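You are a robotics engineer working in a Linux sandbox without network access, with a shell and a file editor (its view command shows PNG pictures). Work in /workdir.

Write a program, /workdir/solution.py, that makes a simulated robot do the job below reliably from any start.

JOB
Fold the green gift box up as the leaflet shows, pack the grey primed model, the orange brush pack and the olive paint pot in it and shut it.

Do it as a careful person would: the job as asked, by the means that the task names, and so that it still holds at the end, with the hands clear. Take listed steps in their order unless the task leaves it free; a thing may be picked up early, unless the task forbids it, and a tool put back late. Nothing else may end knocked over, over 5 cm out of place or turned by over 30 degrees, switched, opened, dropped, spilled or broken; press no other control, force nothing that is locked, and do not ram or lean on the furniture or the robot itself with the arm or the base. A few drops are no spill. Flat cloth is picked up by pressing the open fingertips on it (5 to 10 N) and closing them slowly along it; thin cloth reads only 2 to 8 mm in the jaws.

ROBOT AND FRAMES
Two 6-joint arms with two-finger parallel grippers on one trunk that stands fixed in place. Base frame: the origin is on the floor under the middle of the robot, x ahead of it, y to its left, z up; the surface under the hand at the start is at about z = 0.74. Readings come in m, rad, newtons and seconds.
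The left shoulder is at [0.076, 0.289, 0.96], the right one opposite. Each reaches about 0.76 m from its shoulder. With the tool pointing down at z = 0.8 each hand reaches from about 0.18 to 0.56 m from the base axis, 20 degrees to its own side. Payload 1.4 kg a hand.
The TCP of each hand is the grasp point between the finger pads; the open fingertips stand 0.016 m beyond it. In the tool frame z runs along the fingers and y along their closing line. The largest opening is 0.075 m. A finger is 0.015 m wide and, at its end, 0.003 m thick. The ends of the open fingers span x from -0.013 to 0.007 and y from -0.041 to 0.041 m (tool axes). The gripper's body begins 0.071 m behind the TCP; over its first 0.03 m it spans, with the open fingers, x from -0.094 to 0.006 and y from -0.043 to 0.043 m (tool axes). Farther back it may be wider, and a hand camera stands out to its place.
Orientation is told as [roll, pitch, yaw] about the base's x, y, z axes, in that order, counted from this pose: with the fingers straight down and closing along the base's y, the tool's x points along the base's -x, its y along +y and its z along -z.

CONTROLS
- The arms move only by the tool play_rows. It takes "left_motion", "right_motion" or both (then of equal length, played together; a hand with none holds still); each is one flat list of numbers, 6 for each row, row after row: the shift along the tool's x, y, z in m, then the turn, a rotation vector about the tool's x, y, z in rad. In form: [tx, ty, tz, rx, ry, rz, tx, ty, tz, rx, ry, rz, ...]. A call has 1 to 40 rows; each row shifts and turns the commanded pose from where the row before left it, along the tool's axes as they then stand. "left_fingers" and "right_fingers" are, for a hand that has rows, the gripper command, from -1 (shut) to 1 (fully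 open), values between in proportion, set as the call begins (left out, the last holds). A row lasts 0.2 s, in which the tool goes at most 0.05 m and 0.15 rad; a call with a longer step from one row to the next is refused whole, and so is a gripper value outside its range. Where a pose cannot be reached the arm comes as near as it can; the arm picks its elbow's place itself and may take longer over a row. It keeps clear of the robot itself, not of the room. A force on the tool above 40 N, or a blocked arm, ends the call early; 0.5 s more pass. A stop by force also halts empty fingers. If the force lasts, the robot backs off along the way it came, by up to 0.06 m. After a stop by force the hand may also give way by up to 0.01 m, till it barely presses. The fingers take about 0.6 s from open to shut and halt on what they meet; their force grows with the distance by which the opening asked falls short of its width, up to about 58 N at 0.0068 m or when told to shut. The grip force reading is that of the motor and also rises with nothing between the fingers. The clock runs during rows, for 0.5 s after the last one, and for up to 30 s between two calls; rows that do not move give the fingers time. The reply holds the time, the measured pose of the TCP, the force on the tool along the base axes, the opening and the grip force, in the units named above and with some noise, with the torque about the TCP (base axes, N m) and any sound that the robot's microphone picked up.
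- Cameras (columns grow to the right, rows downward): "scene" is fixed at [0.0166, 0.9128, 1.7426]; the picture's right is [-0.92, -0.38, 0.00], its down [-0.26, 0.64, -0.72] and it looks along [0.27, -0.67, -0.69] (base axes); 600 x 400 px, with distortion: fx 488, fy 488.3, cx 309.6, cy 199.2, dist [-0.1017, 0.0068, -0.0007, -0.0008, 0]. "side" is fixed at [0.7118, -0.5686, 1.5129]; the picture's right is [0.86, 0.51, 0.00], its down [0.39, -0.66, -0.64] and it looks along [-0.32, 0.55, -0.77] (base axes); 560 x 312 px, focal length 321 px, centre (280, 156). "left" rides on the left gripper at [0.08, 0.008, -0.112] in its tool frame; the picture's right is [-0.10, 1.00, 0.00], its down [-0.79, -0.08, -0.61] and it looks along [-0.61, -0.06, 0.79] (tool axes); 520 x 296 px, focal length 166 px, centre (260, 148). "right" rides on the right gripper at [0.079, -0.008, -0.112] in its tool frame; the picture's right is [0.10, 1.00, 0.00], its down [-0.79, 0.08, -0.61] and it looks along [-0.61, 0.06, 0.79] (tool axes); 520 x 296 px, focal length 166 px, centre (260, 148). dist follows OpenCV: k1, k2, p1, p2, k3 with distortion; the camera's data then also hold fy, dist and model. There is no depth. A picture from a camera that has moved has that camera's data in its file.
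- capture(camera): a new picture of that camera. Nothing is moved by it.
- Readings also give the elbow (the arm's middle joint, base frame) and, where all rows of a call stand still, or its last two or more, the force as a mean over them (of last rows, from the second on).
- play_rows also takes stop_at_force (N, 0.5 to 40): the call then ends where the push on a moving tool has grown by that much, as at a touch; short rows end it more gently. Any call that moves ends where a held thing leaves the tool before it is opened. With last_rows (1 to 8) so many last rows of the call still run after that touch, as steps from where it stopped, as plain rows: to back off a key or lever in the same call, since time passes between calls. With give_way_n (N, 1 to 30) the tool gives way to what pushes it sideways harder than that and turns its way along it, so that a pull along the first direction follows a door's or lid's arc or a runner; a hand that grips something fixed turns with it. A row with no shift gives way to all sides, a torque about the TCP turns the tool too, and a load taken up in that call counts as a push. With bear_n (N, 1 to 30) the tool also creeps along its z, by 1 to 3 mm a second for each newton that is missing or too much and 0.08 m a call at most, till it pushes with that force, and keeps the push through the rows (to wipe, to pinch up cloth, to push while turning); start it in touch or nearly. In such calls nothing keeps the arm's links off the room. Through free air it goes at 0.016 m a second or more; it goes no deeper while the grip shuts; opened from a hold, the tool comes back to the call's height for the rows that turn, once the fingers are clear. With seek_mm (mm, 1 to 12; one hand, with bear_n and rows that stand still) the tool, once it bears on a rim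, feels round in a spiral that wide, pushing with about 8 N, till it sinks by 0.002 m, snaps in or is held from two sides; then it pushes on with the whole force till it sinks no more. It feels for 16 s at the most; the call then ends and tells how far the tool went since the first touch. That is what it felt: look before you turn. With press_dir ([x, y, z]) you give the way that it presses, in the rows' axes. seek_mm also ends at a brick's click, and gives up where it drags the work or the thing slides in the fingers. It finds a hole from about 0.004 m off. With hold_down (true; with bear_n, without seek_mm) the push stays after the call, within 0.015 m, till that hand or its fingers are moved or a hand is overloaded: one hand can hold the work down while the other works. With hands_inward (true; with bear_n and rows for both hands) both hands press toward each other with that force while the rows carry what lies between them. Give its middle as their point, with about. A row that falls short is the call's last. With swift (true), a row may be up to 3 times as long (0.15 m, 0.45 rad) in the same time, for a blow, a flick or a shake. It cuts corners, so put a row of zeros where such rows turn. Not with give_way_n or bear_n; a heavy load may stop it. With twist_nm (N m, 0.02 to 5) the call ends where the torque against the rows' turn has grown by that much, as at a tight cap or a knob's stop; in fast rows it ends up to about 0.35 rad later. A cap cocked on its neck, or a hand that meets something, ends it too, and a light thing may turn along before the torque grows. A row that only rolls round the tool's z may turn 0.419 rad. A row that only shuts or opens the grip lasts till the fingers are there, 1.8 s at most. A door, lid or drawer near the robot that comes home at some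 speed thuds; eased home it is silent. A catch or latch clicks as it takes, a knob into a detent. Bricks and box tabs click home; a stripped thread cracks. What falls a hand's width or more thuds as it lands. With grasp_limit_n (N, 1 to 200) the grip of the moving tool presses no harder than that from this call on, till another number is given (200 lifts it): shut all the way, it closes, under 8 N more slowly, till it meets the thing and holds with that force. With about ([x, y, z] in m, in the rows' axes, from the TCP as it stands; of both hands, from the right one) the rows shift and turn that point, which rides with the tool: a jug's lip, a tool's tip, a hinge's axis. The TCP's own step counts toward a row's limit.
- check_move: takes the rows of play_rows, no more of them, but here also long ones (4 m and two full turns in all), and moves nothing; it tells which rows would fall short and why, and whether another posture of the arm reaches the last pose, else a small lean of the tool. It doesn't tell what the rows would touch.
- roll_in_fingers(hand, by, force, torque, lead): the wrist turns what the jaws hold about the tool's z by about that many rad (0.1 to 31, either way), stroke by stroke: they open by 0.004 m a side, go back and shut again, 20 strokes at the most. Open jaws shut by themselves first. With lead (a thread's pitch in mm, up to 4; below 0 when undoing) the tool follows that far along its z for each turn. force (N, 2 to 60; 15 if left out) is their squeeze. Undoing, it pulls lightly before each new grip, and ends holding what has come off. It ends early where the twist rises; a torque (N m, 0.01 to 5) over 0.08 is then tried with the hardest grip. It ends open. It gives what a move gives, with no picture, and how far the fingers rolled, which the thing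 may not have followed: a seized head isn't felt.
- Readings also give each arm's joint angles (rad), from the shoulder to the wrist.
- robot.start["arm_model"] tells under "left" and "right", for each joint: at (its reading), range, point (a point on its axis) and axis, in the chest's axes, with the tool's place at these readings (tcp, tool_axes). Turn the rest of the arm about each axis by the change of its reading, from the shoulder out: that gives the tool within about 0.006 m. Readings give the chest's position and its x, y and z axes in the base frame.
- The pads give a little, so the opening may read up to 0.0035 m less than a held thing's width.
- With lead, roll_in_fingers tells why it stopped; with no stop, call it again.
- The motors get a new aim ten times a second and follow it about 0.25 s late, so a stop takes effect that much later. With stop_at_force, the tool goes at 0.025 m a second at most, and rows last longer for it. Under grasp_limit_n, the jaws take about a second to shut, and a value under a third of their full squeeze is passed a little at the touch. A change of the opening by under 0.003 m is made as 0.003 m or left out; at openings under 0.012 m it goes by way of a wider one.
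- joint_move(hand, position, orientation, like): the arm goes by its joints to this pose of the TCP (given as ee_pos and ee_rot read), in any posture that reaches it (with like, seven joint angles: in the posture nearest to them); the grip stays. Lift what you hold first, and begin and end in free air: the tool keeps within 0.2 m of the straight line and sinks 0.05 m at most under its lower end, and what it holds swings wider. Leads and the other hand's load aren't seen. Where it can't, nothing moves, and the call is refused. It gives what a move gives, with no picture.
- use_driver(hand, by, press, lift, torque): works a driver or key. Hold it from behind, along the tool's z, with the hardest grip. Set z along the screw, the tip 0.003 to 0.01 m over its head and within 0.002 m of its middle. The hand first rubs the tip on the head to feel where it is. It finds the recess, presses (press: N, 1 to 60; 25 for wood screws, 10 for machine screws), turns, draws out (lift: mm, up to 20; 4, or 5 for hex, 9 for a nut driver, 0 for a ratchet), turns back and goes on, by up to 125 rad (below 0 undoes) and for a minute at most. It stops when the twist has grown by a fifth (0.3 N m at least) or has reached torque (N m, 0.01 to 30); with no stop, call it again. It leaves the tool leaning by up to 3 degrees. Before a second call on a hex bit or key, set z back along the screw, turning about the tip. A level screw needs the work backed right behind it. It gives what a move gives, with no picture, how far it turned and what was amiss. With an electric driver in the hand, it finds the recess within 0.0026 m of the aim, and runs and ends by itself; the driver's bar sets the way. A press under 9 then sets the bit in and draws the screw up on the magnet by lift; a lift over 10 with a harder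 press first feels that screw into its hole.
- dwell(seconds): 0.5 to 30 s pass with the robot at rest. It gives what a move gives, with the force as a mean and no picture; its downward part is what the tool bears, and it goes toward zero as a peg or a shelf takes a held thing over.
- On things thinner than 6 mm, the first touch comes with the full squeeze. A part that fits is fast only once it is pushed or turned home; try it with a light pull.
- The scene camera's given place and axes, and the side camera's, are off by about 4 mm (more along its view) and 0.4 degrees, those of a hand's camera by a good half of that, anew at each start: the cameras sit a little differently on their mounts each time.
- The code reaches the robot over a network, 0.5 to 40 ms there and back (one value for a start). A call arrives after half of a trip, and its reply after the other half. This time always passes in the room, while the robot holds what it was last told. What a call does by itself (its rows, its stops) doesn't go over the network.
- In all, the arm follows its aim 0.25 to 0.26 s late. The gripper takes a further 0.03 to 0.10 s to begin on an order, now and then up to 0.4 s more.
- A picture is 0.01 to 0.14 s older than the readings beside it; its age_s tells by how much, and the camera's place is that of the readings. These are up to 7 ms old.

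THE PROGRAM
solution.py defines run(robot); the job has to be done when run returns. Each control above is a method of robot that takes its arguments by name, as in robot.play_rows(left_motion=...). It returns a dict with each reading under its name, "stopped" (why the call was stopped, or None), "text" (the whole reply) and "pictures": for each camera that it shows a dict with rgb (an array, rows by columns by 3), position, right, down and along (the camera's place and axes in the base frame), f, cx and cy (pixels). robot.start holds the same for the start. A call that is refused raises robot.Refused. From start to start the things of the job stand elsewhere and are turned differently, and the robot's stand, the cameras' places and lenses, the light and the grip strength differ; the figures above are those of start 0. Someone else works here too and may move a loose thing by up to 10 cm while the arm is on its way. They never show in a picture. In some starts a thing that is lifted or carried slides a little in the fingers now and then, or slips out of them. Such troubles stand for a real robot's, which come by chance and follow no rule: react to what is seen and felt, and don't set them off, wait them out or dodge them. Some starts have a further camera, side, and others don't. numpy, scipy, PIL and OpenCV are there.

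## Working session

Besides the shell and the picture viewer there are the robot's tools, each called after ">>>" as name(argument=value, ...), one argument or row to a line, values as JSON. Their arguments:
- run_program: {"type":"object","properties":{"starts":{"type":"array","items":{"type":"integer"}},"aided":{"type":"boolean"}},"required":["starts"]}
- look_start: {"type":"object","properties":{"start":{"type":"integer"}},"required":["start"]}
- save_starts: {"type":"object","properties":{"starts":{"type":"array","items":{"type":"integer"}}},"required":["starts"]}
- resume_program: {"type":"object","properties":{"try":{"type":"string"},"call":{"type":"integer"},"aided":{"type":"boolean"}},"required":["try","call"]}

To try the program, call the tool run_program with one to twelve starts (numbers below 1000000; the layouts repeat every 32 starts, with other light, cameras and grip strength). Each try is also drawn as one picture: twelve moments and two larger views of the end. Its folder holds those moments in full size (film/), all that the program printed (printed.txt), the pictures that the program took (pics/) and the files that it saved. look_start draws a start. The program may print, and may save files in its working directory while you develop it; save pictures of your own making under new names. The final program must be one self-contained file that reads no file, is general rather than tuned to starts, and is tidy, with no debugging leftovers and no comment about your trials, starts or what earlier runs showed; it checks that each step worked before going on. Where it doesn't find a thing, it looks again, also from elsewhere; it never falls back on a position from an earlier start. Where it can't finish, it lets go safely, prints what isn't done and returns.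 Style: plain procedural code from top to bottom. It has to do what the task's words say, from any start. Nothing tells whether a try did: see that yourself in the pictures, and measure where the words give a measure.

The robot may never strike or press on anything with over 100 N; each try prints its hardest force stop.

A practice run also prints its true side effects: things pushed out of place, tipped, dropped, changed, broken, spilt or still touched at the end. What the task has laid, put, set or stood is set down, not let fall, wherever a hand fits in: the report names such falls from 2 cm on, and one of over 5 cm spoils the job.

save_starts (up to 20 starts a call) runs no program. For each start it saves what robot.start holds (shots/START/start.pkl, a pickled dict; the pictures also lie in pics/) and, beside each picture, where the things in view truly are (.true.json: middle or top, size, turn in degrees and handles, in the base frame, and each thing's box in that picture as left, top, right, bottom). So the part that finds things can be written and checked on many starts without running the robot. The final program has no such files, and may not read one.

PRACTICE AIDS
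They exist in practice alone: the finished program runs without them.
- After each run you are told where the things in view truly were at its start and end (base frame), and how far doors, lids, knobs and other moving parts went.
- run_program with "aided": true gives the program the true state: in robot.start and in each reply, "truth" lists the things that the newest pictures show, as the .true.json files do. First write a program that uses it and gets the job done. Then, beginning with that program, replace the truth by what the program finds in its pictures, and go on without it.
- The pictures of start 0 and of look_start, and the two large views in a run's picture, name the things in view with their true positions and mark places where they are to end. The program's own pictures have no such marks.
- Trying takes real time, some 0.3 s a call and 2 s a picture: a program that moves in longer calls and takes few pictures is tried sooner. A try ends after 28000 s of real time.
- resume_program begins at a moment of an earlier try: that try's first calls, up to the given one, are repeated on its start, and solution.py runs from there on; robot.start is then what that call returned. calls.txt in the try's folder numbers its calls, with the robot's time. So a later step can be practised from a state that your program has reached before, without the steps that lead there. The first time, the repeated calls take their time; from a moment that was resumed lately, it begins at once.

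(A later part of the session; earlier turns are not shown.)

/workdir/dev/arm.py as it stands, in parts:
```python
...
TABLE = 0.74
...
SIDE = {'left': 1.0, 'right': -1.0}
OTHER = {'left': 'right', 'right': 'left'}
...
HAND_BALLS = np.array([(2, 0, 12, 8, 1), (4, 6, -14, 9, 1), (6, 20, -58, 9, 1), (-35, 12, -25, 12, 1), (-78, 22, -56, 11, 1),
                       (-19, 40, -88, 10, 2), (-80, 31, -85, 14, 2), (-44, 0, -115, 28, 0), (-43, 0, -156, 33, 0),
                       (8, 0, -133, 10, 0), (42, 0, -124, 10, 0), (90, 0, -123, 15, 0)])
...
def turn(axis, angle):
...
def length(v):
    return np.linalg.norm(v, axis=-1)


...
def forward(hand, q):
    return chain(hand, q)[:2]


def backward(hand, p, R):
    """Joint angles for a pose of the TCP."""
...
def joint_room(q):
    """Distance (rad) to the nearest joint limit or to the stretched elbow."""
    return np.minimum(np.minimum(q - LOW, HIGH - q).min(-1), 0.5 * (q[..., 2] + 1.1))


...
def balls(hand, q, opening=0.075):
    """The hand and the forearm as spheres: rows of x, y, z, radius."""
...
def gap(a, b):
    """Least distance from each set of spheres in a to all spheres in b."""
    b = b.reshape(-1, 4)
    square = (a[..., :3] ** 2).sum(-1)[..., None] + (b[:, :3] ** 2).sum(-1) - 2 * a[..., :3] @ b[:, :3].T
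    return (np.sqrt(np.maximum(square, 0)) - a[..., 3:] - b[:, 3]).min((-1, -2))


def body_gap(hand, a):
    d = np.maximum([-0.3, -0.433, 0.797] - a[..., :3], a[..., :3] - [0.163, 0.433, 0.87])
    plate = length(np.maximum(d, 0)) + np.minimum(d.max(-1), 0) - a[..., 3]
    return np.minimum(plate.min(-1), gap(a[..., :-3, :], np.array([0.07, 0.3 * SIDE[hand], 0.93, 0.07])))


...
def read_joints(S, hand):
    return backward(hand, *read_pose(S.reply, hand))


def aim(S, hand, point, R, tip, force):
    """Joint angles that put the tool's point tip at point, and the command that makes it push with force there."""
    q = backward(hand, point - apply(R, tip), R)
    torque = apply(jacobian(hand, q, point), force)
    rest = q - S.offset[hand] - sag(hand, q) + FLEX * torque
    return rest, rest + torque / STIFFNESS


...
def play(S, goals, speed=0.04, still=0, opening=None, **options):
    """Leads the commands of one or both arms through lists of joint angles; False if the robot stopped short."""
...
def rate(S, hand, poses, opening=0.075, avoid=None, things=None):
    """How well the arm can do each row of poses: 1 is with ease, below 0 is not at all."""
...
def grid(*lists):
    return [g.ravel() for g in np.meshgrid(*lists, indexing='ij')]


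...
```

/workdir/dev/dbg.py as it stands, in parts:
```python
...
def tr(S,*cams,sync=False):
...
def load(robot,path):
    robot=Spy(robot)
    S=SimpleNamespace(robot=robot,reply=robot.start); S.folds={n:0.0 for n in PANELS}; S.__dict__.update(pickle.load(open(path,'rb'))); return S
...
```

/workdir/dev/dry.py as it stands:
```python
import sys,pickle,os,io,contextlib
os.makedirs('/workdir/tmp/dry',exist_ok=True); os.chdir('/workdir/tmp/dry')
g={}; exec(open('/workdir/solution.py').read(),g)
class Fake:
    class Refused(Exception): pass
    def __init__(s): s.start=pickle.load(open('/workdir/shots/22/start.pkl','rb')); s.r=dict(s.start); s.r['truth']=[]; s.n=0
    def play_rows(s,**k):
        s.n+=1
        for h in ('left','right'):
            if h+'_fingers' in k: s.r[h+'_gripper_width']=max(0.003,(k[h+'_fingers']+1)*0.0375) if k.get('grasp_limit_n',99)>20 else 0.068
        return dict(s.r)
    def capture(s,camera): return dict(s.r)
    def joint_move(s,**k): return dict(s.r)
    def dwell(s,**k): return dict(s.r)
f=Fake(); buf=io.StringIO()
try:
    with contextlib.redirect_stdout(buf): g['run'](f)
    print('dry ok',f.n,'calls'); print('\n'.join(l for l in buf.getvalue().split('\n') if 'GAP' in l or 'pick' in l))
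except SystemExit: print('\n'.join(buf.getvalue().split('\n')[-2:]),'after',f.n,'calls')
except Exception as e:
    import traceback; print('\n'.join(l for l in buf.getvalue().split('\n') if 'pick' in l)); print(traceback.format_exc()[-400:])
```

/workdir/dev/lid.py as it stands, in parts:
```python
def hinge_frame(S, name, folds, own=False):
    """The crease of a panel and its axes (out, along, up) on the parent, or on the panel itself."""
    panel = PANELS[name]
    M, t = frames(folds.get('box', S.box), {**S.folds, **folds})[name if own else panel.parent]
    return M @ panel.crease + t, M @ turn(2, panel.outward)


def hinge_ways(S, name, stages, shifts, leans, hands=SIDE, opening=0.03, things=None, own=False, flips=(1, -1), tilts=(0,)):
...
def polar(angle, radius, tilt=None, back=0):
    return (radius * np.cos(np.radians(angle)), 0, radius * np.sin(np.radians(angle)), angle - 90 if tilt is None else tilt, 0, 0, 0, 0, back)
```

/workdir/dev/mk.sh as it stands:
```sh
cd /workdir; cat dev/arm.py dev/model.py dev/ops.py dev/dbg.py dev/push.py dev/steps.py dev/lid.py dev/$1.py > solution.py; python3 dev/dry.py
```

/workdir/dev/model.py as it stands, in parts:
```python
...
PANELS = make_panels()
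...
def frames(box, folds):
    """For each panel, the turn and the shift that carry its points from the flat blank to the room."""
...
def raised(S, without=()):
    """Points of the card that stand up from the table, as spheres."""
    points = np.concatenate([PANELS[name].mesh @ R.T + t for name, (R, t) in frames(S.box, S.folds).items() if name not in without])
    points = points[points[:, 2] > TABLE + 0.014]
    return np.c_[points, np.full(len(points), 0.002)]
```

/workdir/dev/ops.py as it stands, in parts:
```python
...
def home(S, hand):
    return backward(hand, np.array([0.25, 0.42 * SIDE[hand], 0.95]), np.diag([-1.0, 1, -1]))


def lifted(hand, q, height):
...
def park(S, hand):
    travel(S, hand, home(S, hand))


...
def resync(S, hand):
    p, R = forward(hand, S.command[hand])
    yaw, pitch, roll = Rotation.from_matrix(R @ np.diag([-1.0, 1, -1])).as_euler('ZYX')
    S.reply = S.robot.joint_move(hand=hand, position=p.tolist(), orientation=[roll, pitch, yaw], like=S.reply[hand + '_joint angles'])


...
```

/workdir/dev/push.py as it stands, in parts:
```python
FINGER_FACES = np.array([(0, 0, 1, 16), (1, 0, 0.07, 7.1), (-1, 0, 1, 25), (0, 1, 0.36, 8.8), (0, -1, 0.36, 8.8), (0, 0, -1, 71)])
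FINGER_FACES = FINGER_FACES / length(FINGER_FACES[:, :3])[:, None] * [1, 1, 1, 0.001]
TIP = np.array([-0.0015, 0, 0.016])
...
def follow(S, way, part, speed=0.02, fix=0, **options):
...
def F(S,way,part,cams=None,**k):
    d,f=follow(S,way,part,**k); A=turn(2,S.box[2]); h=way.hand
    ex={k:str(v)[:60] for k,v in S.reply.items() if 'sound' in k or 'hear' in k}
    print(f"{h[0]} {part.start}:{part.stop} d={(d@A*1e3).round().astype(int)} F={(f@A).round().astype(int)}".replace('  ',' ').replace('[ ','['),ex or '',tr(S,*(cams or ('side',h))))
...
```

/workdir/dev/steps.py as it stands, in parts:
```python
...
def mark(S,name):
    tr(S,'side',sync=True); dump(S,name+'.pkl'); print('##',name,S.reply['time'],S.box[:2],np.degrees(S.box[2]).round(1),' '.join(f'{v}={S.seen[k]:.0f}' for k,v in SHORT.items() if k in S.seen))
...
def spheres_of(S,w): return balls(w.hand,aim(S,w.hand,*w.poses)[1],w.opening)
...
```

>>> resume_program(
  try="078_start22",
  call=445,
  aided=true,
)

```text
start 22: the program ran to its end; ended at 890 s after 26 calls; force stops 0; side effects: gift front is still touched; gift inner is still touched; picture: runs/079_start22/film.png
truly, at the start (base frame, m): green gift box middle [0.38, 0.076, 0.741], turned 2.0 degrees; grey primed model middle [0.477, -0.145, 0.757], turned -62.0 degrees; green gift box inside top [0.38, 0.078, 0.743], turned 2.0 degrees; orange brush pack middle [0.321, -0.212, 0.75], turned 0.0 degrees; olive paint pot middle [0.309, -0.15, 0.756], turned -64.0 degrees; green gift box left side middle [0.264, 0.073, 0.741], turned to 0.0 degrees (shut 90.0, open 0.0); green gift box left back ear middle [0.261, 0.173, 0.741], turned to 0.0 degrees (shut 90.0, open 0.0); green gift box back wall middle [0.377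, 0.177, 0.741], turned to -0.0 degrees (shut 90.0, open 0.0); green gift box inner wall middle [0.384, -0.081, 0.741], turned to -0.0 degrees (shut 90.0, open 0.0); green gift box wall top middle [0.383, -0.053, 0.741], turned to -0.0 degrees (shut 90.0, open 0.0); green gift box left front ear middle [0.267, -0.03, 0.741], turned to -0.0 degrees (shut 90.0, open 0.0); green gift box front wall middle [0.383, -0.025, 0.741], turned to -0.0 degrees (shut 90.0, open 0.0); green gift box left lid wing middle [0.268, 0.273, 0.741], turned to 0.0 degrees (shut 90.0, open 0.0); green gift box lid middle [0.374, 0.273, 0.741], turned to 0.0 degrees (shut 90.0, open 0.0); green gift box right side middle [0.496, 0.079, 0.741], turned to 0.0 degrees (shut 90.0, open 0.0); green gift box right back ear middle [0.493, 0.18, 0.741], turned to 0.0 degrees (shut 90.0, open 0.0)
truly, at the end (base frame, m): green gift box middle [0.382, 0.053, 0.742], turned 0.0 degrees; grey primed model middle [0.477, -0.145, 0.757], turned -62.0 degrees; green gift box inside top [0.382, 0.055, 0.743], turned 0.0 degrees; orange brush pack middle [0.321, -0.212, 0.75], turned 0.0 degrees; olive paint pot middle [0.305, -0.142, 0.756], turned -61.0 degrees; green gift box wall top middle [0.382, -0.02, 0.791], turned to 81.6 degrees (shut 90.0, open 0.0); green gift box inner wall middle [0.382, -0.017, 0.767], turned to 98.9 degrees (shut 90.0, open 0.0); green gift box front wall middle [0.382, -0.024, 0.766], turned to 89.6 degrees (shut 90.0, open 0.0); green gift box lid flap middle [0.384, 0.28, 0.889], turned to 26.2 degrees (shut 90.0, open 0.0); green gift box lid middle [0.384, 0.22, 0.822], turned to 0.2 degrees (shut 90.0, open 0.0); green gift box left side middle [0.291, 0.054, 0.766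], turned to 91.1 degrees (shut 90.0, open 0.0); green gift box right side middle [0.474, 0.052, 0.766], turned to 89.9 degrees (shut 90.0, open 0.0); green gift box left lid wing middle [0.278, 0.222, 0.825], turned to 1.2 degrees (shut 90.0, open 0.0); green gift box right lid wing middle [0.489, 0.221, 0.824], turned to 0.1 degrees (shut 90.0, open 0.0); green gift box left back ear middle [0.32, 0.127, 0.766], turned to 88.5 degrees (shut 90.0, open 0.0); green gift box right back ear middle [0.447, 0.127, 0.766], turned to 88.3 degrees (shut 90.0, open 0.0)
truly, parts that move: green gift box left side turns from 90 (shut) to 0 (open) degrees: 0 at the start, 0 to 91.1 on the way, 91.1 at the end; green gift box left back ear turns from 90 (shut) to 0 (open) degrees: 0 at the start, 0 to 88.5 on the way, 88.5 at the end; green gift box back wall turns from 90 (shut) to 0 (open) degrees: -0 at the start, -0 to 42.1 on the way, 40.9 at the end; green gift box inner wall turns from 90 (shut) to 0 (open) degrees: -0 at the start, -0 to 99.1 on the way, 98.9 at the end; green gift box wall top turns from 90 (shut) to 0 (open) degrees: -0 at the start, -0 to 81.6 on the way, 81.6 at the end; green gift box left front ear turns from 90 (shut) to 0 (open) degrees: -0 at the start, -0 to -0 on the way, -0 at the end; green gift box front wall turns from 90 (shut) to 0 (open) degrees: -0 at the start, -0 to 89.6 on the way, 89.6 at the end; green gift box left lid wing turns from 90 (shut) to 0 (open) degrees: 0 at the start, 0 to 1.2 on the way, 1.2 at the end
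 BW=42
pick  left 1.0 0 -15 1 10
l 2:3 d=[1 0 -3] F=[-1 1 1]  
l 3:4 d=[1 -3 -2] F=[-1 -1 -1]   FL=101
l 4:5 d=[-1 -3 -3] F=[-1 -2 -2]   FL=126
l 5:6 d=[-6 -5 -6] F=[-1 1 1]   BW=39 FL=74
l 6:7 d=[-2 0 -5] F=[-1 0 1]   BW=42 FL=31
0.013
l 7:9 d=[-1 -3 -3] F=[-1 2 2]   FL=26
l 9:10 d=[-3 -3 -6] F=[-2 2 3]  
## b 889.5 [0.384 0.041] -2.8 LS=91 RS=90 LF=90 RF=90 LB=88 RB=88 FW=90 WT=82 IW=99 BW=42 LID=0 LW=3 FL=26
```

```bash
cd /workdir; cat > dev/e36.py <<'EOF'
def showh(w,tag=''):
    print('pick',tag,w.hand,round(w.score,2),round(w.shift*1e3),round(np.degrees(w.lean)),int(w.flip),w.more); return w
def run(robot):
    S=load(robot,'/workdir/runs/078_start22/a.pkl'); c=('side','left')
    print(tr(S,'side','left',sync=True)); S.folds['back wall']=42
    st=[({},(60,0,110,-50,-19)),({},(55,0,27,-90,-19)),({},(14,0,27,-90,-19)),({},(0,0,27,-90,-19,-3)),({},(-15,0,27,-90,-19,-4)),({},(-32,0,26,-90,-19,-3)),({},(-32,0,2,-90,0,-1))]
    st+=[({'back wall':b,'lid':l},(-32,0,2,-90,0,f)) for b,l,f in ((35,30,-2),(25,60,-3),(15,85,-3),(12,105,-2),(25,80,0),(32,62,0))]+[({'back wall':32,'lid':62},(o,0,26,-90,-19)) for o in (-20,25)]
    w=showh(hinge_ways(S,'flap',st,(0,-30,30),range(-75,76,15),['left'],0.038,tilts=(0,10,20))[0])
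    print('pick',gap(spheres_of(S,w),balls('right',S.command['right'],0)).round(3))
    play(S,{'left':aim(S,'left',*w.poses)[1][:2]},0.03,opening=0.038)
    for k in range(2,6): F(S,w,slice(k,k+1),speed=0.012,still=1,cams=c)
    F(S,w,slice(6,7),opening=0,grasp_limit_n=25,speed=0.008,still=12,cams=c); print(S.reply['left_gripper_width'])
    for k in range(7,11): F(S,w,slice(k,k+1),speed=0.02,still=1,cams=c)
    S.robot.dwell(seconds=15); F(S,w,slice(11,13),cams=c)
    F(S,w,slice(13,14),opening=0.04,speed=0.008,cams=c); F(S,w,slice(14,15),cams=c); park(S,'left'); mark(S,'b')
EOF
sh dev/mk.sh e36
```

```text
dry ok 14 calls
pick  left 1.0 0 -15 1 0
pick [ 0.199  0.24   0.213  0.203  0.195  0.188  0.191  0.146  0.087  0.042 -0.05   0.021  0.056  0.055  0.072]
```

```bash
cd /workdir; sed -i 's/((35,30,-2),(25,60,-3),(15,85,-3),(12,105,-2),(25,80,0),(32,62,0))/((35,30,-2),(22,58,-3),(12,80,-3),(8,92,-2),(22,72,0),(30,56,0))/; s/{.back wall.:32,.lid.:62}/{"back wall":30,"lid":56}/' dev/e36.py; sh dev/mk.sh e36
```

```text
dry ok 14 calls
pick  left 1.0 0 -15 1 0
pick [0.199 0.24  0.213 0.203 0.195 0.188 0.191 0.146 0.104 0.067 0.042 0.058 0.083 0.083 0.104]
```

>>> resume_program(
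  try="078_start22",
  call=445,
  aided=true,
)

```text
start 22: the program crashed; ended at 903 s after 41 calls; force stops 0; side effects: gift front is still touched; gift inner is still touched; picture: runs/080_start22/film.png
truly, at the start (base frame, m): green gift box middle [0.38, 0.076, 0.741], turned 2.0 degrees; grey primed model middle [0.477, -0.145, 0.757], turned -62.0 degrees; green gift box inside top [0.38, 0.078, 0.743], turned 2.0 degrees; orange brush pack middle [0.321, -0.212, 0.75], turned 0.0 degrees; olive paint pot middle [0.309, -0.15, 0.756], turned -64.0 degrees; green gift box left side middle [0.264, 0.073, 0.741], turned to 0.0 degrees (shut 90.0, open 0.0); green gift box left back ear middle [0.261, 0.173, 0.741], turned to 0.0 degrees (shut 90.0, open 0.0); green gift box back wall middle [0.377, 0.177, 0.741], turned to -0.0 degrees (shut 90.0, open 0.0); green gift box inner wall middle [0.384, -0.081, 0.741], turned to -0.0 degrees (shut 90.0, open 0.0); green gift box wall top middle [0.383, -0.053, 0.741], turned to -0.0 degrees (shut 90.0, open 0.0); green gift box left front ear middle [0.267, -0.03, 0.741], turned to -0.0 degrees (shut 90.0, open 0.0); green gift box front wall middle [0.383, -0.025, 0.741], turned to -0.0 degrees (shut 90.0, open 0.0); green gift box left lid wing middle [0.268, 0.273, 0.741], turned to 0.0 degrees (shut 90.0, open 0.0); green gift box lid middle [0.374, 0.273, 0.741], turned to 0.0 degrees (shut 90.0, open 0.0); green gift box right side middle [0.496, 0.079, 0.741], turned to 0.0 degrees (shut 90.0, open 0.0); green gift box right back ear middle [0.493, 0.18, 0.741], turned to 0.0 degrees (shut 90.0, open 0.0)
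truly, at the end (base frame, m): green gift box middle [0.382, 0.077, 0.75], turned 0.0 degrees; grey primed model middle [0.477, -0.145, 0.757], turned -62.0 degrees; green gift box inside top [0.382, 0.079, 0.752], turned 0.0 degrees; orange brush pack middle [0.321, -0.212, 0.75], turned 0.0 degrees; olive paint pot middle [0.305, -0.142, 0.756], turned -61.0 degrees; green gift box wall top middle [0.383, -0.001, 0.792], turned to 82.3 degrees (shut 90.0, open 0.0); green gift box inner wall middle [0.383, 0.005, 0.768], turned to 98.1 degrees (shut 90.0, open 0.0); green gift box front wall middle [0.383, -0.002, 0.767], turned to 89.6 degrees (shut 90.0, open 0.0); green gift box lid flap middle [0.382, 0.226, 0.93], turned to 89.8 degrees (shut 90.0, open 0.0); green gift box left side middle [0.291, 0.074, 0.775], turned to 91.1 degrees (shut 90.0, open 0.0); green gift box right side middle [0.474, 0.075, 0.774], turned to 89.9 degrees (shut 90.0, open 0.0); green gift box lid middle [0.382, 0.218, 0.856], turned to 26.4 degrees (shut 90.0, open 0.0); green gift box left lid wing middle [0.276, 0.218, 0.859], turned to 1.2 degrees (shut 90.0, open 0.0); green gift box left back ear middle [0.319, 0.148, 0.781], turned to 88.4 degrees (shut 90.0, open 0.0); green gift box right back ear middle [0.446, 0.149, 0.781], turned to 88.2 degrees (shut 90.0, open 0.0); green gift box back wall middle [0.382, 0.172, 0.774], turned to 35.3 degrees (shut 90.0, open 0.0)
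truly, parts that move: green gift box left side turns from 90 (shut) to 0 (open) degrees: 0 at the start, 0 to 91.1 on the way, 91.1 at the end; green gift box left back ear turns from 90 (shut) to 0 (open) degrees: 0 at the start, 0 to 88.5 on the way, 88.4 at the end; green gift box back wall turns from 90 (shut) to 0 (open) degrees: -0 at the start, -0 to 59.5 on the way, 35.3 at the end; green gift box inner wall turns from 90 (shut) to 0 (open) degrees: -0 at the start, -0 to 99.2 on the way, 98.1 at the end; green gift box wall top turns from 90 (shut) to 0 (open) degrees: -0 at the start, -0 to 83.2 on the way, 82.3 at the end; green gift box left front ear turns from 90 (shut) to 0 (open) degrees: -0 at the start, -0 to -0 on the way, -0 at the end; green gift box front wall turns from 90 (shut) to 0 (open) degrees: -0 at the start, -0 to 90.5 on the way, 89.6 at the end; green gift box left lid wing turns from 90 (shut) to 0 (open) degrees: 0 at the start, 0 to 1.2 on the way, 1.2 at the end
 BW=42
pick  left 1.0 0 -15 1 0
pick [0.199 0.24  0.213 0.203 0.195 0.188 0.191 0.146 0.104 0.067 0.042 0.058 0.083 0.083 0.104]
l 2:3 d=[0 1 -4] F=[0 1 1]  
l 3:4 d=[0 0 -4] F=[-1 -1 0]   FL=101
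l 4:5 d=[-1 0 -4] F=[-1 -2 -2]   FL=126
l 5:6 d=[-2 -3 -3] F=[-1 0 0]   BW=39 FL=118
l 6:7 d=[-2 -2 -2] F=[-1 1 1]  
0.0373
l 7:8 d=[-3 -6 -8] F=[-2 3 3]   BW=52 LID=3 FL=157 box=[-1  0  0  2]
l 8:9 d=[-1 -12  1] F=[0 2 -2]   BW=60 LID=14 FL=172 box=[0 0 0 0]
l 9:10 d=[-1 -5 4] F=[0 1 -5]   BW=46 LID=43
l 10:11 d=[-1 -1 2] F=[0 0 -3]   BW=35 LID=64
l 11:13 d=[0 -6 -6] F=[-1 1 3]   BW=48 LID=36
l 13:14 d=[-1 -2 -6] F=[-1 1 3]   BW=44 LID=33 FL=111
l 14:15 d=[-1 -5 -17] F=[-2 2 8]   IW=97 BW=57 LID=17 FL=99 box=[ 2 18  0 10]
  >> play_rows 903.5 stopped in row 5 (left hand): the held thing left the tool; the commanded pose is now the measured one
STOP stopped in row 5 (left hand): the held thing left the tool; the commanded pose is now the measured one {}
Traceback (most recent call last):
  File "solution.py", line 803, in run
    F(S,w,slice(13,14),opening=0.04,speed=0.008,cams=c); F(S,w,slice(14,15),cams=c); park(S,'left'); mark(S,'b')
                                                                                     ~~~~^^^^^^^^^^
  File "solution.py", line 332, in park
    travel(S, hand, home(S, hand))
    ~~~~~~^^^^^^^^^^^^^^^^^^^^^^^^
  File "solution.py", line 328, in travel
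    play(S, {hand: [lifted(hand, S.command[hand], height), lifted(hand, goal, height), goal]}, 0.045, **options)
    ~~~~^^^^^^^^^^^^^^^^^^^^^^^^^^^^^^^^^^^^^^^^^^^^^^^^^^^^^^^^^^^^^^^^^^^^^^^^^^^^^^^^^^^^^^^^^^^^^^^^^^^^^^^^
  File "solution.py", line 196, in play
    raise GiveUp('the arm stopped short')
<run_path>.GiveUp: the arm stopped short
```

```bash
cd /workdir; cat > tmp/t4.py <<'EOF'
exec(''.join(open(f'/workdir/dev/{n}.py').read() for n in 'arm model ops dbg push steps lid'.split()))
import sys
S=SimpleNamespace(**pickle.load(open('/workdir/runs/077_start22/e.pkl','rb')))
S.offset={h:np.zeros(6) for h in SIDE}; S.box=np.zeros(3)
def card_gap(points,tips,R):
    q=((points-tips[...,None,:])@R)+TIP
    f=(q@FINGER_FACES[:,:3].T-FINGER_FACES[:,3]).max(-1)
    body=(np.abs(q-[-0.044,0,-0.086])-[0.05,0.043,0.015]).max(-1)
    rest=np.min([length(q-np.array([x,y,z])/1000)-r/1000 for x,y,z,r,k in HAND_BALLS[7:]],0)
    return np.minimum(np.minimum(f,body-0.003),rest-0.003).min(-1)
def rel(name,b,top,pre,shifts,r=16):
    shift,flip,lean,end=grid(np.array(shifts)/1000,(1,-1),np.radians(np.arange(-90,91,15)),(15,30,45,60,75))
    P=np.zeros((len(shift),4,3));T=np.zeros((len(shift),4,3,3));room=np.ones(len(shift))
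    for e in np.unique(end):
        m=end==e
        for k,(t,back,bw) in enumerate(((b,0.04,42),(b,0,42),((b+top)/2,0,(42+e)/2),(top,0,e))):
            folds={**pre,'back wall':bw,name:t}; o,A=hinge_frame(S,name,folds)
            R=A@turn(1,-np.radians(t-90))@turn(0,lean[m])@turn(2,-flip[m]*np.pi/2)@np.diag([-1.,1,-1])
            P[m,k]=o+A@(np.array(polar(t,r)[:3])/1000)+shift[m,None]*A[:,1]-back*R[...,2]; T[m,k]=R
            pl=frames(S.box,{**S.folds,**folds}); others=np.concatenate([PANELS[n].mesh@M.T+t0 for n,(M,t0) in pl.items() if n!=name])
            room[m]=np.minimum(room[m],(card_gap(others,P[m,k],R)-0.0005)/0.003)
    keep=room>0.3
    return P[keep],T[keep],room[keep],np.c_[shift*1e3,flip,np.degrees(lean),end][keep]
b,top=int(sys.argv[1]),int(sys.argv[2])
for name,pre,shifts in (('right wing',{},(-20,0,22)),('left wing',{'right wing':90},(20,0,-22)),('flap',{'right wing':90,'left wing':90},(0,-45,45))):
  P,T,room,opt=rel(name,b,top,pre,shifts); print(name,len(P),np.unique(opt[:,2]))
  for yaw in range(-45,91,15):
    A=turn(2,np.radians(yaw)); line=''
    for hand in SIDE:
      line+=' | '
      for x in (0.38,0.42,0.46):
        for y in (-0.06,0,0.06,0.12,0.18):
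            pts=P@A.T+[x,y,0]
            sc=np.minimum(rate(S,hand,(pts,A@T,np.broadcast_to(TIP,pts.shape),0*pts),0.03),room)
            line+=str(min(9,int(sc.max()*10))) if sc.max()>0 else '.'
        line+=' '
    if any(c.isdigit() for c in line): print(f'{yaw:4d}',line)
EOF
(time python3 tmp/t4.py 45 105) > tmp/o1.txt 2>&1 & python3 tmp/t4.py 100 152 > tmp/o2.txt; wait; cat tmp/o1.txt tmp/o2.txt
```

```text
right wing 189 [-75. -60. -45. -30. -15.   0.  15.  30.]
 -45  | ..... ..... .....  | 9999. 994.. 4.... 
 -30  | ..... ..... .....  | 893.. ..... ..... 
   0  | 72... ..... .....  | ..... ..... ..... 
  15  | 99992 9996. 993..  | ..... ..... ..... 
  30  | 99999 99999 99999  | ..... ..... ..... 
  45  | 99999 99999 99999  | ..... ..... ..... 
  60  | 99999 99999 99999  | ..... ..... ..... 
  75  | 99999 99999 99999  | ..... ..... ..... 
  90  | 99999 99999 99999  | ..... 99... 99... 
left wing 190 [-30. -15.   0.  15.  30.  45.  60.  75.]
 -45  | 99999 99999 49999  | 997.. 994.. 991.. 
 -30  | 99999 99999 79999  | 9990. 9992. 9992. 
 -15  | 99999 99999 99999  | 9834. 9999. 99990 
   0  | 99997 99999 99999  | 9990. 99999 99999 
  15  | 663.1 99999 99999  | 9773. 99999 99999 
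  30  | ..... 88846 99999  | ..... 99972 99963 
  45  | ..... 34446 99999  | ..... 644.. 996.. 
  60  | ..... 12245 99999  | 223.. 999.. 999.. 
  75  | ..... 23399 99999  | 8883. 9999. 9999. 
  90  | ...16 .9999 .9999  | 99998 99999 99999 
flap 160 [-75. -60. -45. -30. -15.   0.  15.  30.  45.  60.  75.]
 -45  | 99999 99999 99999  | ..... ..... ..... 
 -30  | 99999 99999 99999  | ..... ..... ..... 
 -15  | 99999 99999 99999  | 9.... 6.... ..... 
   0  | 99999 99999 99999  | 99... 99... 9.... 
  15  | 99999 99999 99999  | 99... 999.. 996.. 
  30  | 99999 99999 99999  | 999.. 999.. 9999. 
  45  | 99999 99999 99999  | 9999. 9999. 99998 
  60  | 12699 99999 99999  | 99997 99999 99999 
  75  | 332.. 99869 99999  | 44555 99999 99999 
  90  | 43331 99996 99999  | 33445 99999 99999 

real	0m8.660s
user	0m8.019s
sys	0m0.452s
right wing 76 [-30. -15.   0.  15.  30.]
 -45  | 89999 09999 .7999  | 9998. 9992. 995.. 
 -30  | 59999 .9999 ..999  | 9999. 9992. 996.. 
 -15  | 79999 .9999 ..999  | 9998. 9993. 996.. 
   0  | 78999 78899 .7899  | 9998. 9993. 997.. 
  15  | 78898 77899 .7789  | 9997. 9984. 997.. 
  30  | 77889 77889 17788  | 9996. 997.. 97... 
  45  | 77888 77788 27778  | 9990. 990.. 9.... 
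  60  | 77788 77788 27777  | 992.. 99... 8.... 
  75  | .5688 27778 17777  | 890.. 88... 77... 
  90  | ..358 ..778 ..777  | 887.. 877.. 77... 
left wing 76 [-30. -15.   0.  15.  30.]
 -45  | ..... ..... .....  | 9999. 9991. 995.. 
 -30  | ..... ..... .....  | 7998. 667.. 20... 
 -15  | ..... ..... .....  | 450.. ..... ..... 
  15  | 77751 751.. .....  | ..... ..... ..... 
  30  | 77788 77777 27771  | ..... ..... ..... 
  45  | 77788 77778 27777  | ..... ..... ..... 
  60  | 55888 77778 27777  | ..... ..... ..... 
  75  | 77888 77788 .7777  | ..... ..... ..... 
  90  | 78888 77888 .7778  | 3.... 7.... 7.... 
flap 30 [-15.   0.  15.]
 -45  | 99999 99999 99999  | 9992. 999.. 99... 
 -30  | 99999 99999 99999  | 9992. 999.. 993.. 
 -15  | 19999 69999 69999  | 9999. 999.. 999.. 
   0  | ..199 ..599 ..999  | 9999. 9999. 999.. 
  15  | ....4 ....6 ....9  | 99991 9999. 9997. 
  30  | ..... ..... .....  | 99992 9999. 9999. 
  45  | ..... ..... .....  | 6699. 99995 9999. 
  60  | ..... ..... .....  | ...4. 99943 9998. 
  75  | ..... ..... .....  | ..... ..0.. ..... 
```

```bash
cd /workdir; cat >> dev/lid.py <<'EOF'


def card_gap(points, tips, R):
    q = ((points - tips[..., None, :]) @ R) + TIP
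    f = (q @ FINGER_FACES[:, :3].T - FINGER_FACES[:, 3]).max(-1)
    body = (np.abs(q - [-0.044, 0, -0.086]) - [0.05, 0.043, 0.015]).max(-1)
    rest = np.min([length(q - np.array([x, y, z]) / 1000) - r / 1000 for x, y, z, r, k in HAND_BALLS[7:]], 0)
    return np.minimum(np.minimum(f, body - 0.003), rest - 0.003).min(-1)


def route(S, hand, goal, opening=0.075, **options):
    things = np.r_[raised(S)[::2], balls(OTHER[hand], S.command[OTHER[hand]]) + [0, 0, 0, 0.02]]
    start, rng = S.command[hand], np.random.default_rng(0)
    def cost(vias):
        knots = np.r_[[start], vias, [goal]]
        path = np.concatenate([np.linspace(a, b, int(np.abs(b - a).max() / 0.05) + 2) for a, b in zip(knots, knots[1:])])
        b = balls(hand, path, opening)
        room = np.minimum(np.minimum(gap(b, things), body_gap(hand, b) + 0.015), (b[..., 2] - b[..., 3]).min(-1) - TABLE - 0.02)
        return (np.maximum(0.03 - room, 0) ** 2).sum() * 2000 + length(np.diff(knots, axis=0)).sum() + 100 * np.maximum(0.03 - joint_room(vias), 0).sum(), room.min()
    def backed(q, d):
        p, R = forward(hand, q)
        return backward(hand, p - d * R[:, 2], R)
    best = min([np.array([f(start), f(goal)]) for f in (lambda q: q, lambda q: backed(q, 0.04), lambda q: lifted(hand, q, 0.15), lambda q: lifted(hand, q, 0.25))], key=lambda v: cost(v)[0])
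    least = cost(best)
    for k in range(150):
        if least[1] > 0.028: break
        trial = best + rng.normal(0, 0.3 * 0.988 ** k, (2, 6)) * (rng.random((2, 6)) < 0.4)
        c = cost(trial)
        if c[0] < least[0]: best, least = trial, c
    if least[1] < 0.008: print('pick route room', round(least[1], 3))
    play(S, {hand: list(best) + [goal]}, 0.045, opening=opening, **options)


def twist_ways(S, name, first, top, shifts, hands, r=16):
    rest, bw, now = 0.595 * top + 2, S.folds['back wall'], S.folds[name]
    ways = []
    for end in (15, 30, 45, 60, 75):
        mid = (first + now) / 2 if now > 30 else first
        stages = [({name: now}, polar(mid, r, first - 90, 45)), ({name: now}, polar(mid, r, first - 90)), ({name: first}, polar(first, r))]
        stages += [({name: t, 'back wall': bw + (end - bw) * k}, polar(t, r)) for t, k in (((first + top) / 2, 0.5), (top, 1), ((top + rest) / 2, 0.5))]
        last = max(rest, first - 10)
        stages += [({name: last}, polar(last, r)), ({name: rest}, polar(last, r, None, 45))]
        found = hinge_ways(S, name, stages, shifts, range(-75, 76, 15), hands)
        for w in found:
            room = 1
            for k in (2, 3, 4):
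                others = np.concatenate([PANELS[n].mesh @ M.T + t for n, (M, t) in frames(S.box, {**S.folds, **stages[k][0]}).items() if n != name])
                room = min(room, (card_gap(others, w.poses[0][k], w.poses[1][k]) - 0.0005) / 0.003)
            room = min(room, (gap(spheres_of(S, w), balls(OTHER[w.hand], S.command[OTHER[w.hand]], 0)).min() - 0.02) / 0.02)
            w.merit += min(room - w.score, 0) - abs(end - bw) / 200; w.score = min(w.score, room); w.end = end
        ways += found
    return sorted(ways, key=lambda w: -w.merit)


def showh(w, tag=''):
    print('pick', tag, w.hand, round(w.score, 2), round(w.shift * 1e3), round(np.degrees(w.lean)), int(w.flip), w.more, getattr(w, 'end', '')); return w


def twist(S, name, first, top, shifts, hands=('left',), wait=20):
    w = showh(twist_ways(S, name, first, top, shifts, hands)[0], name); c = ('side', w.hand)
    route(S, w.hand, aim(S, w.hand, *w.poses)[1][0], 0.075, grasp_limit_n=200)
    follow(S, w, slice(1, 2), still=1); F(S, w, slice(2, 3), opening=0, speed=0.004, still=3, cams=c); print(S.reply[w.hand + '_gripper_width'])
    F(S, w, slice(3, 5), still=2, cams=c)
    if wait: S.robot.dwell(seconds=wait)
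    follow(S, w, slice(5, 7)); follow(S, w, slice(6, 7), opening=0.03, still=2); F(S, w, slice(7, 8), cams=c); S.folds[name] = 0.58 * top


def carry(S, a, goal):
    p, R, tip, f = [x[-1] for x in a.poses]; P = []; T = []
    for box in np.linspace(S.box, goal, 6):
        M = turn(2, box[2] - S.box[2]); P.append(M @ (p - [*S.box[:2], 0]) + [*box[:2], 0]); T.append(M @ R)
    a.poses = [np.array(P + P[-1:]), np.array(T + T[-1:]), np.tile(tip, (7, 1)), np.array([0 * f] * 6 + [f])]
    print('pick carry', rate(S, a.hand, [x[None] for x in a.poses], 0))
    follow(S, a, slice(0, 7), 0.015); S.box = np.array(goal)
EOF
cat > dev/e37.py <<'EOF'
def run(robot):
    S=load(robot,'/workdir/runs/077_start22/e.pkl')
    carry(S,S.a,np.array([0.43,0.05,np.radians(30)])); print(tr(S,'side','left',sync=True))
    for name,sh in (('right wing',(0,-20,22)),('left wing',(0,20,-22))):
        twist(S,name,45,105,sh,wait=0); print(tr(S,'side',sync=True)); twist(S,name,95,155,sh); print(tr(S,'side',sync=True))
    route(S,'left',home(S,'left')); mark(S,'a')
EOF
time sh dev/mk.sh e37
```

```text
dry ok 30 calls
pick carry [-0.811]
pick right wing left 1.0 -20 -60 1 0 45
pick route room 0.008
pick right wing left -0.79 0 -30 1 0 45
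pick left wing left 0.91 -22 60 -1 0 45
pick left wing left -0.79 0 30 -1 0 45
pick route room 0.004
pick route room 0.003
real	0m4.797s
user	0m4.055s
sys	0m0.884s
```

```bash
cd /workdir; cat > tmp/t5.py <<'EOF'
exec(''.join(open(f'/workdir/dev/{n}.py').read() for n in 'arm model ops dbg push steps lid'.split()))
S=SimpleNamespace(**pickle.load(open('/workdir/runs/077_start22/e.pkl','rb')))
print(np.degrees(S.command['right']), np.degrees(S.a.heading), S.a.flip)
S.box=np.array([0.43,0.05,np.radians(30)]); S.command['right']=home(S,'right')
for name,sh in (('right wing',(0,-20,22)),('left wing',(0,20,-22))):
  S.folds[name]=60
  for top in (148,152,155,158):
   for r in (16,22):
    ws=twist_ways(S,name,95,top,sh,['left'],r); print(top,r,end=' '); showh(ws[0])
  S.folds[name]=90
EOF
python3 tmp/t5.py
```

```text
[38.301 51.757 -9.459 46.711 -0.943 37.695] 90.0 1
148 16 pick  left 0.73 -20 -30 1 0 45
148 22 pick  left 0.89 -20 -45 1 0 45
152 16 pick  left 0.75 0 -30 1 0 45
152 22 pick  left 0.81 0 -30 1 0 45
155 16 pick  left -0.79 0 -30 1 0 45
155 22 pick  left 0.06 22 -30 1 0 45
158 16 pick  left -1.71 22 -30 1 0 45
158 22 pick  left -1.02 -20 -30 1 0 45
148 16 pick  left 1.0 20 30 -1 0 30
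148 22 pick  left 1.0 0 30 -1 0 30
152 16 pick  left 0.75 0 30 -1 0 30
152 22 pick  left 0.84 20 30 -1 0 30
155 16 pick  left -0.79 0 30 -1 0 45
155 22 pick  left 0.06 -22 30 -1 0 30
158 16 pick  left -1.71 -22 30 -1 0 45
158 22 pick  left -1.06 20 30 -1 0 45
```

```bash
cd /workdir; sed -i 's/0.43,0.05,np/0.42,0.015,np/; s/95,155,sh/95,152,sh/' dev/e37.py; sed -i 's/def twist_ways(S, name, first, top, shifts, hands, r=16)/def twist_ways(S, name, first, top, shifts, hands, r=20)/' dev/lid.py; time sh dev/mk.sh e37
```

```text
dry ok 30 calls
pick carry [1.]
pick right wing left 1.0 0 -60 1 0 45
pick right wing left 0.67 0 -30 1 0 30
pick left wing left 0.76 -22 60 -1 0 45
pick left wing left 0.36 -22 30 -1 0 30
pick route room 0.008
pick route room 0.007
real	0m3.698s
user	0m3.371s
sys	0m0.519s
```

>>> resume_program(
  try="077_start22",
  call=428,
  aided=true,
)

```text
start 22: the program crashed; ended at 887 s after 33 calls; force stops 0; side effects: gift front is still touched; gift inner is still touched; picture: runs/081_start22/film.png
truly, at the start (base frame, m): green gift box middle [0.38, 0.076, 0.741], turned 2.0 degrees; grey primed model middle [0.477, -0.145, 0.757], turned -62.0 degrees; green gift box inside top [0.38, 0.078, 0.743], turned 2.0 degrees; orange brush pack middle [0.321, -0.212, 0.75], turned 0.0 degrees; olive paint pot middle [0.309, -0.15, 0.756], turned -64.0 degrees; green gift box left side middle [0.264, 0.073, 0.741], turned to 0.0 degrees (shut 90.0, open 0.0); green gift box left back ear middle [0.261, 0.173, 0.741], turned to 0.0 degrees (shut 90.0, open 0.0); green gift box back wall middle [0.377, 0.177, 0.741], turned to -0.0 degrees (shut 90.0, open 0.0); green gift box inner wall middle [0.384, -0.081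, 0.741], turned to -0.0 degrees (shut 90.0, open 0.0); green gift box wall top middle [0.383, -0.053, 0.741], turned to -0.0 degrees (shut 90.0, open 0.0); green gift box left front ear middle [0.267, -0.03, 0.741], turned to -0.0 degrees (shut 90.0, open 0.0); green gift box front wall middle [0.383, -0.025, 0.741], turned to -0.0 degrees (shut 90.0, open 0.0); green gift box left lid wing middle [0.268, 0.273, 0.741], turned to 0.0 degrees (shut 90.0, open 0.0); green gift box lid middle [0.374, 0.273, 0.741], turned to 0.0 degrees (shut 90.0, open 0.0); green gift box right side middle [0.496, 0.079, 0.741], turned to 0.0 degrees (shut 90.0, open 0.0); green gift box right back ear middle [0.493, 0.18, 0.741], turned to 0.0 degrees (shut 90.0, open 0.0)
truly, at the end (base frame, m): green gift box middle [0.423, 0.026, 0.742], turned 32.0 degrees; grey primed model middle [0.477, -0.145, 0.757], turned -62.0 degrees; green gift box inside top [0.422, 0.027, 0.744], turned 32.0 degrees; orange brush pack middle [0.321, -0.212, 0.75], turned 0.0 degrees; olive paint pot middle [0.305, -0.142, 0.756], turned -61.0 degrees; green gift box wall top middle [0.462, -0.037, 0.792], turned to 81.4 degrees (shut 90.0, open 0.0); green gift box inner wall middle [0.46, -0.034, 0.768], turned to 99.1 degrees (shut 90.0, open 0.0); green gift box front wall middle [0.463, -0.039, 0.767], turned to 89.6 degrees (shut 90.0, open 0.0); green gift box left lid wing middle [0.238, 0.121, 0.811], turned to 1.2 degrees (shut 90.0, open 0.0); green gift box left side middle [0.345, -0.023, 0.767], turned to 91.1 degrees (shut 90.0, open 0.0); green gift box right side middle [0.5, 0.074, 0.767], turned to 89.9 degrees (shut 90.0, open 0.0); green gift box left back ear middle [0.329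, 0.055, 0.766], turned to 88.3 degrees (shut 90.0, open 0.0); green gift box right back ear middle [0.437, 0.122, 0.767], turned to 88.2 degrees (shut 90.0, open 0.0); green gift box back wall middle [0.371, 0.108, 0.756], turned to 34.4 degrees (shut 90.0, open 0.0); green gift box lid flap middle [0.288, 0.24, 0.859], turned to -0.7 degrees (shut 90.0, open 0.0); green gift box lid middle [0.328, 0.176, 0.809], turned to -1.2 degrees (shut 90.0, open 0.0)
truly, parts that move: green gift box left side turns from 90 (shut) to 0 (open) degrees: 0 at the start, 0 to 91.1 on the way, 91.1 at the end; green gift box left back ear turns from 90 (shut) to 0 (open) degrees: 0 at the start, 0 to 88.5 on the way, 88.3 at the end; green gift box back wall turns from 90 (shut) to 0 (open) degrees: -0 at the start, -0 to 41.8 on the way, 34.4 at the end; green gift box inner wall turns from 90 (shut) to 0 (open) degrees: -0 at the start, -0 to 99.1 on the way, 99.1 at the end; green gift box wall top turns from 90 (shut) to 0 (open) degrees: -0 at the start, -0 to 81.7 on the way, 81.4 at the end; green gift box left front ear turns from 90 (shut) to 0 (open) degrees: -0 at the start, -0 to -0 on the way, -0 at the end; green gift box front wall turns from 90 (shut) to 0 (open) degrees: -0 at the start, -0 to 90.4 on the way, 89.6 at the end; green gift box left lid wing turns from 90 (shut) to 0 (open) degrees: 0 at the start, 0 to 1.2 on the way, 1.2 at the end
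pick carry [1.]
 box=[ 2 -1  0  0]
pick right wing left 1.0 0 -60 1 0 45
l 2:3 d=[1 -2 -1] F=[0 1 1]   BW=40 RW=46
0.0022
l 3:5 d=[-4 -1 -2] F=[1 0 0]   LID=6 RW=103
l 7:8 d=[-2 0 -6] F=[0 1 3]   BW=38 LID=-0 RW=52

pick right wing left 0.95 22 -30 1 0 45
l 2:3 d=[1 1 -4] F=[-1 0 2]   BW=33 RW=95
0.0019
l 3:5 d=[3 0 -2] F=[-4 0 1]   BW=41 LID=-2 RW=149 box=[ 4  4 -3  1]
l 7:8 d=[-1 1 -6] F=[-1 -1 2]   BW=34 RW=89 box=[ 2  0 -1  0]

pick left wing left -0.08 -22 15 -1 0 30
pick route room -0.001
  >> play_rows 887.4 stops so far: 1
  >> play_rows 887.4 stopped in row 17 (left hand): the arm was blocked (arm near the robot's body); the commanded pose is now the measured one
STOP stopped in row 17 (left hand): the arm was blocked (arm near the robot's body); the commanded pose is now the measured one {}
Traceback (most recent call last):
  File "solution.py", line 867, in run
    twist(S,name,45,105,sh,wait=0); print(tr(S,'side',sync=True)); twist(S,name,95,152,sh); print(tr(S,'side',sync=True))
    ~~~~~^^^^^^^^^^^^^^^^^^^^^^^^^
  File "solution.py", line 849, in twist
    route(S, w.hand, aim(S, w.hand, *w.poses)[1][0], 0.075, grasp_limit_n=200)
    ~~~~~^^^^^^^^^^^^^^^^^^^^^^^^^^^^^^^^^^^^^^^^^^^^^^^^^^^^^^^^^^^^^^^^^^^^^
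  File "solution.py", line 819, in route
    play(S, {hand: list(best) + [goal]}, 0.045, opening=opening, **options)
    ~~~~^^^^^^^^^^^^^^^^^^^^^^^^^^^^^^^^^^^^^^^^^^^^^^^^^^^^^^^^^^^^^^^^^^^
  File "solution.py", line 196, in play
    raise GiveUp('the arm stopped short')
<run_path>.GiveUp: the arm stopped short
```

```bash
cd /workdir; grep -n "" runs/081_start22/calls.txt | tail -6; cat > tmp/t5.py <<'EOF'
exec(''.join(open(f'/workdir/dev/{n}.py').read() for n in 'arm model ops dbg push steps lid'.split()))
S=SimpleNamespace(**pickle.load(open('/workdir/runs/077_start22/e.pkl','rb')))
p,R,tip,f=[x[-1] for x in S.a.poses]; B=S.box.copy(); S.folds['back wall']=35; S.folds['right wing']=89
for x in (0.42,0.44,0.46):
 for y in (-0.02,0.03):
  for yaw in (15,22,30):
    S.box=np.array([x,y,np.radians(yaw)]); M=turn(2,S.box[2]-B[2]); po=[a[None,None] for a in (M@(p-[*B[:2],0])+[x,y,0],M@R,tip,f)]
    S.command['right']=aim(S,'right',*po)[0][0,0]; sc=[rate(S,'right',po,0)[0]]
    for now,a,b in ((0,45,105),(52,95,152)):
        S.folds['left wing']=now; ws=twist_ways(S,'left wing',a,b,(0,20,-22),['left']); sc.append(ws[0].score if ws else -1)
    print(x,y,yaw,np.round(sc,2))
EOF
python3 tmp/t5.py
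```

```text
456:456 880.6 s play_rows
457:457 881.8 s play_rows
458:458 881.8 s capture
459:459 881.8 s capture
460:460 881.8 s capture
461:461 887.4 s play_rows
0.42 -0.02 15 [1.   0.9  0.21]
0.42 -0.02 22 [1.   0.71 0.83]
0.42 -0.02 30 [1.   0.05 0.61]
0.42 0.03 15 [ 1.    0.82 -0.14]
0.42 0.03 22 [ 1.   -0.07  0.84]
0.42 0.03 30 [ 0.69 -0.01  0.61]
0.44 -0.02 15 [ 1.    0.91 -0.8 ]
0.44 -0.02 22 [1.   0.86 0.84]
0.44 -0.02 30 [1.   0.74 0.61]
0.44 0.03 15 [ 0.96  0.82 -0.8 ]
0.44 0.03 22 [0.34 0.74 0.59]
0.44 0.03 30 [-0.8   0.63  0.61]
0.46 -0.02 15 [ 1.   1.  -0.8]
0.46 -0.02 22 [0.74 1.   0.58]
0.46 -0.02 30 [-0.09  1.    0.61]
0.46 0.03 15 [-0.43  1.   -0.8 ]
0.46 0.03 22 [-0.8   1.    0.08]
0.46 0.03 30 [-0.8   1.    0.61]
```

```bash
cd /workdir; cat > dev/e37.py <<'EOF'
def run(robot):
    S=load(robot,'/workdir/runs/077_start22/e.pkl'); a=S.a
    p,R,tip,f=[x[-1] for x in a.poses]; B=S.box.copy(); S.box=np.array([0.42,0.015,np.radians(30)]); M=turn(2,S.box[2]-B[2])
    a.poses=[x[None] for x in (M@(p-[*B[:2],0])+[*S.box[:2],0],M@R,tip,f)]; S.command['right']=aim(S,'right',*a.poses)[1][0]
    S.command['left']=read_joints(S,'left'); S.folds.update({'right wing':89,'back wall':35})
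    if S.reply['time']>0: resync(S,'left')
    route(S,'left',home(S,'left'))
    carry(S,a,np.array([0.44,0.0,np.radians(21)])); print(tr(S,'side','left',sync=True))
    for name,sh in (('left wing',(0,20,-22)),):
        twist(S,name,45,105,sh,wait=0); print(tr(S,'side',sync=True)); twist(S,name,95,152,sh); print(tr(S,'side',sync=True))
    route(S,'left',home(S,'left')); mark(S,'a')
    twist(S,'flap',35,128,(0,-30,30),wait=0); print(tr(S,'side',sync=True)); c=('side','left')
    st=[({},(55,0,22,-90,-15)),({},(14,0,23,-90,-15)),({},(0,0,23,-90,-15,-3)),({},(-15,0,23,-90,-15,-4)),({},(-30,0,22,-90,-15,-4)),({},(-30,0,2,-90,0,-1)),({},(-28,0,28,-90,-30)),({},(30,0,45,-90,-37))]
    w=showh(hinge_ways(S,'flap',st,(0,-30,30),range(-60,61,15),['left'],0.03,tilts=(0,10))[0])
    route(S,'left',aim(S,'left',*w.poses)[1][0],0.03)
    for k in range(1,5): F(S,w,slice(k,k+1),speed=0.012,still=1,cams=c)
    F(S,w,slice(5,6),opening=0,grasp_limit_n=200,speed=0.008,still=6,cams=c); print(S.reply['left_gripper_width']); S.robot.dwell(seconds=15)
    F(S,w,slice(6,7),opening=0.075,speed=0.008,cams=c); F(S,w,slice(7,8),cams=c); route(S,'left',home(S,'left')); mark(S,'b')
EOF
time sh dev/mk.sh e37
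```

```text
dry ok 33 calls
pick carry [1.]
pick left wing left 0.83 -22 15 -1 0 30
pick left wing left 0.71 20 30 -1 0 15
pick flap left 1.0 0 -30 1 0 15
pick  left 1.0 0 0 1 0 
pick route room 0.005
real	0m4.629s
user	0m4.438s
sys	0m0.382s
```

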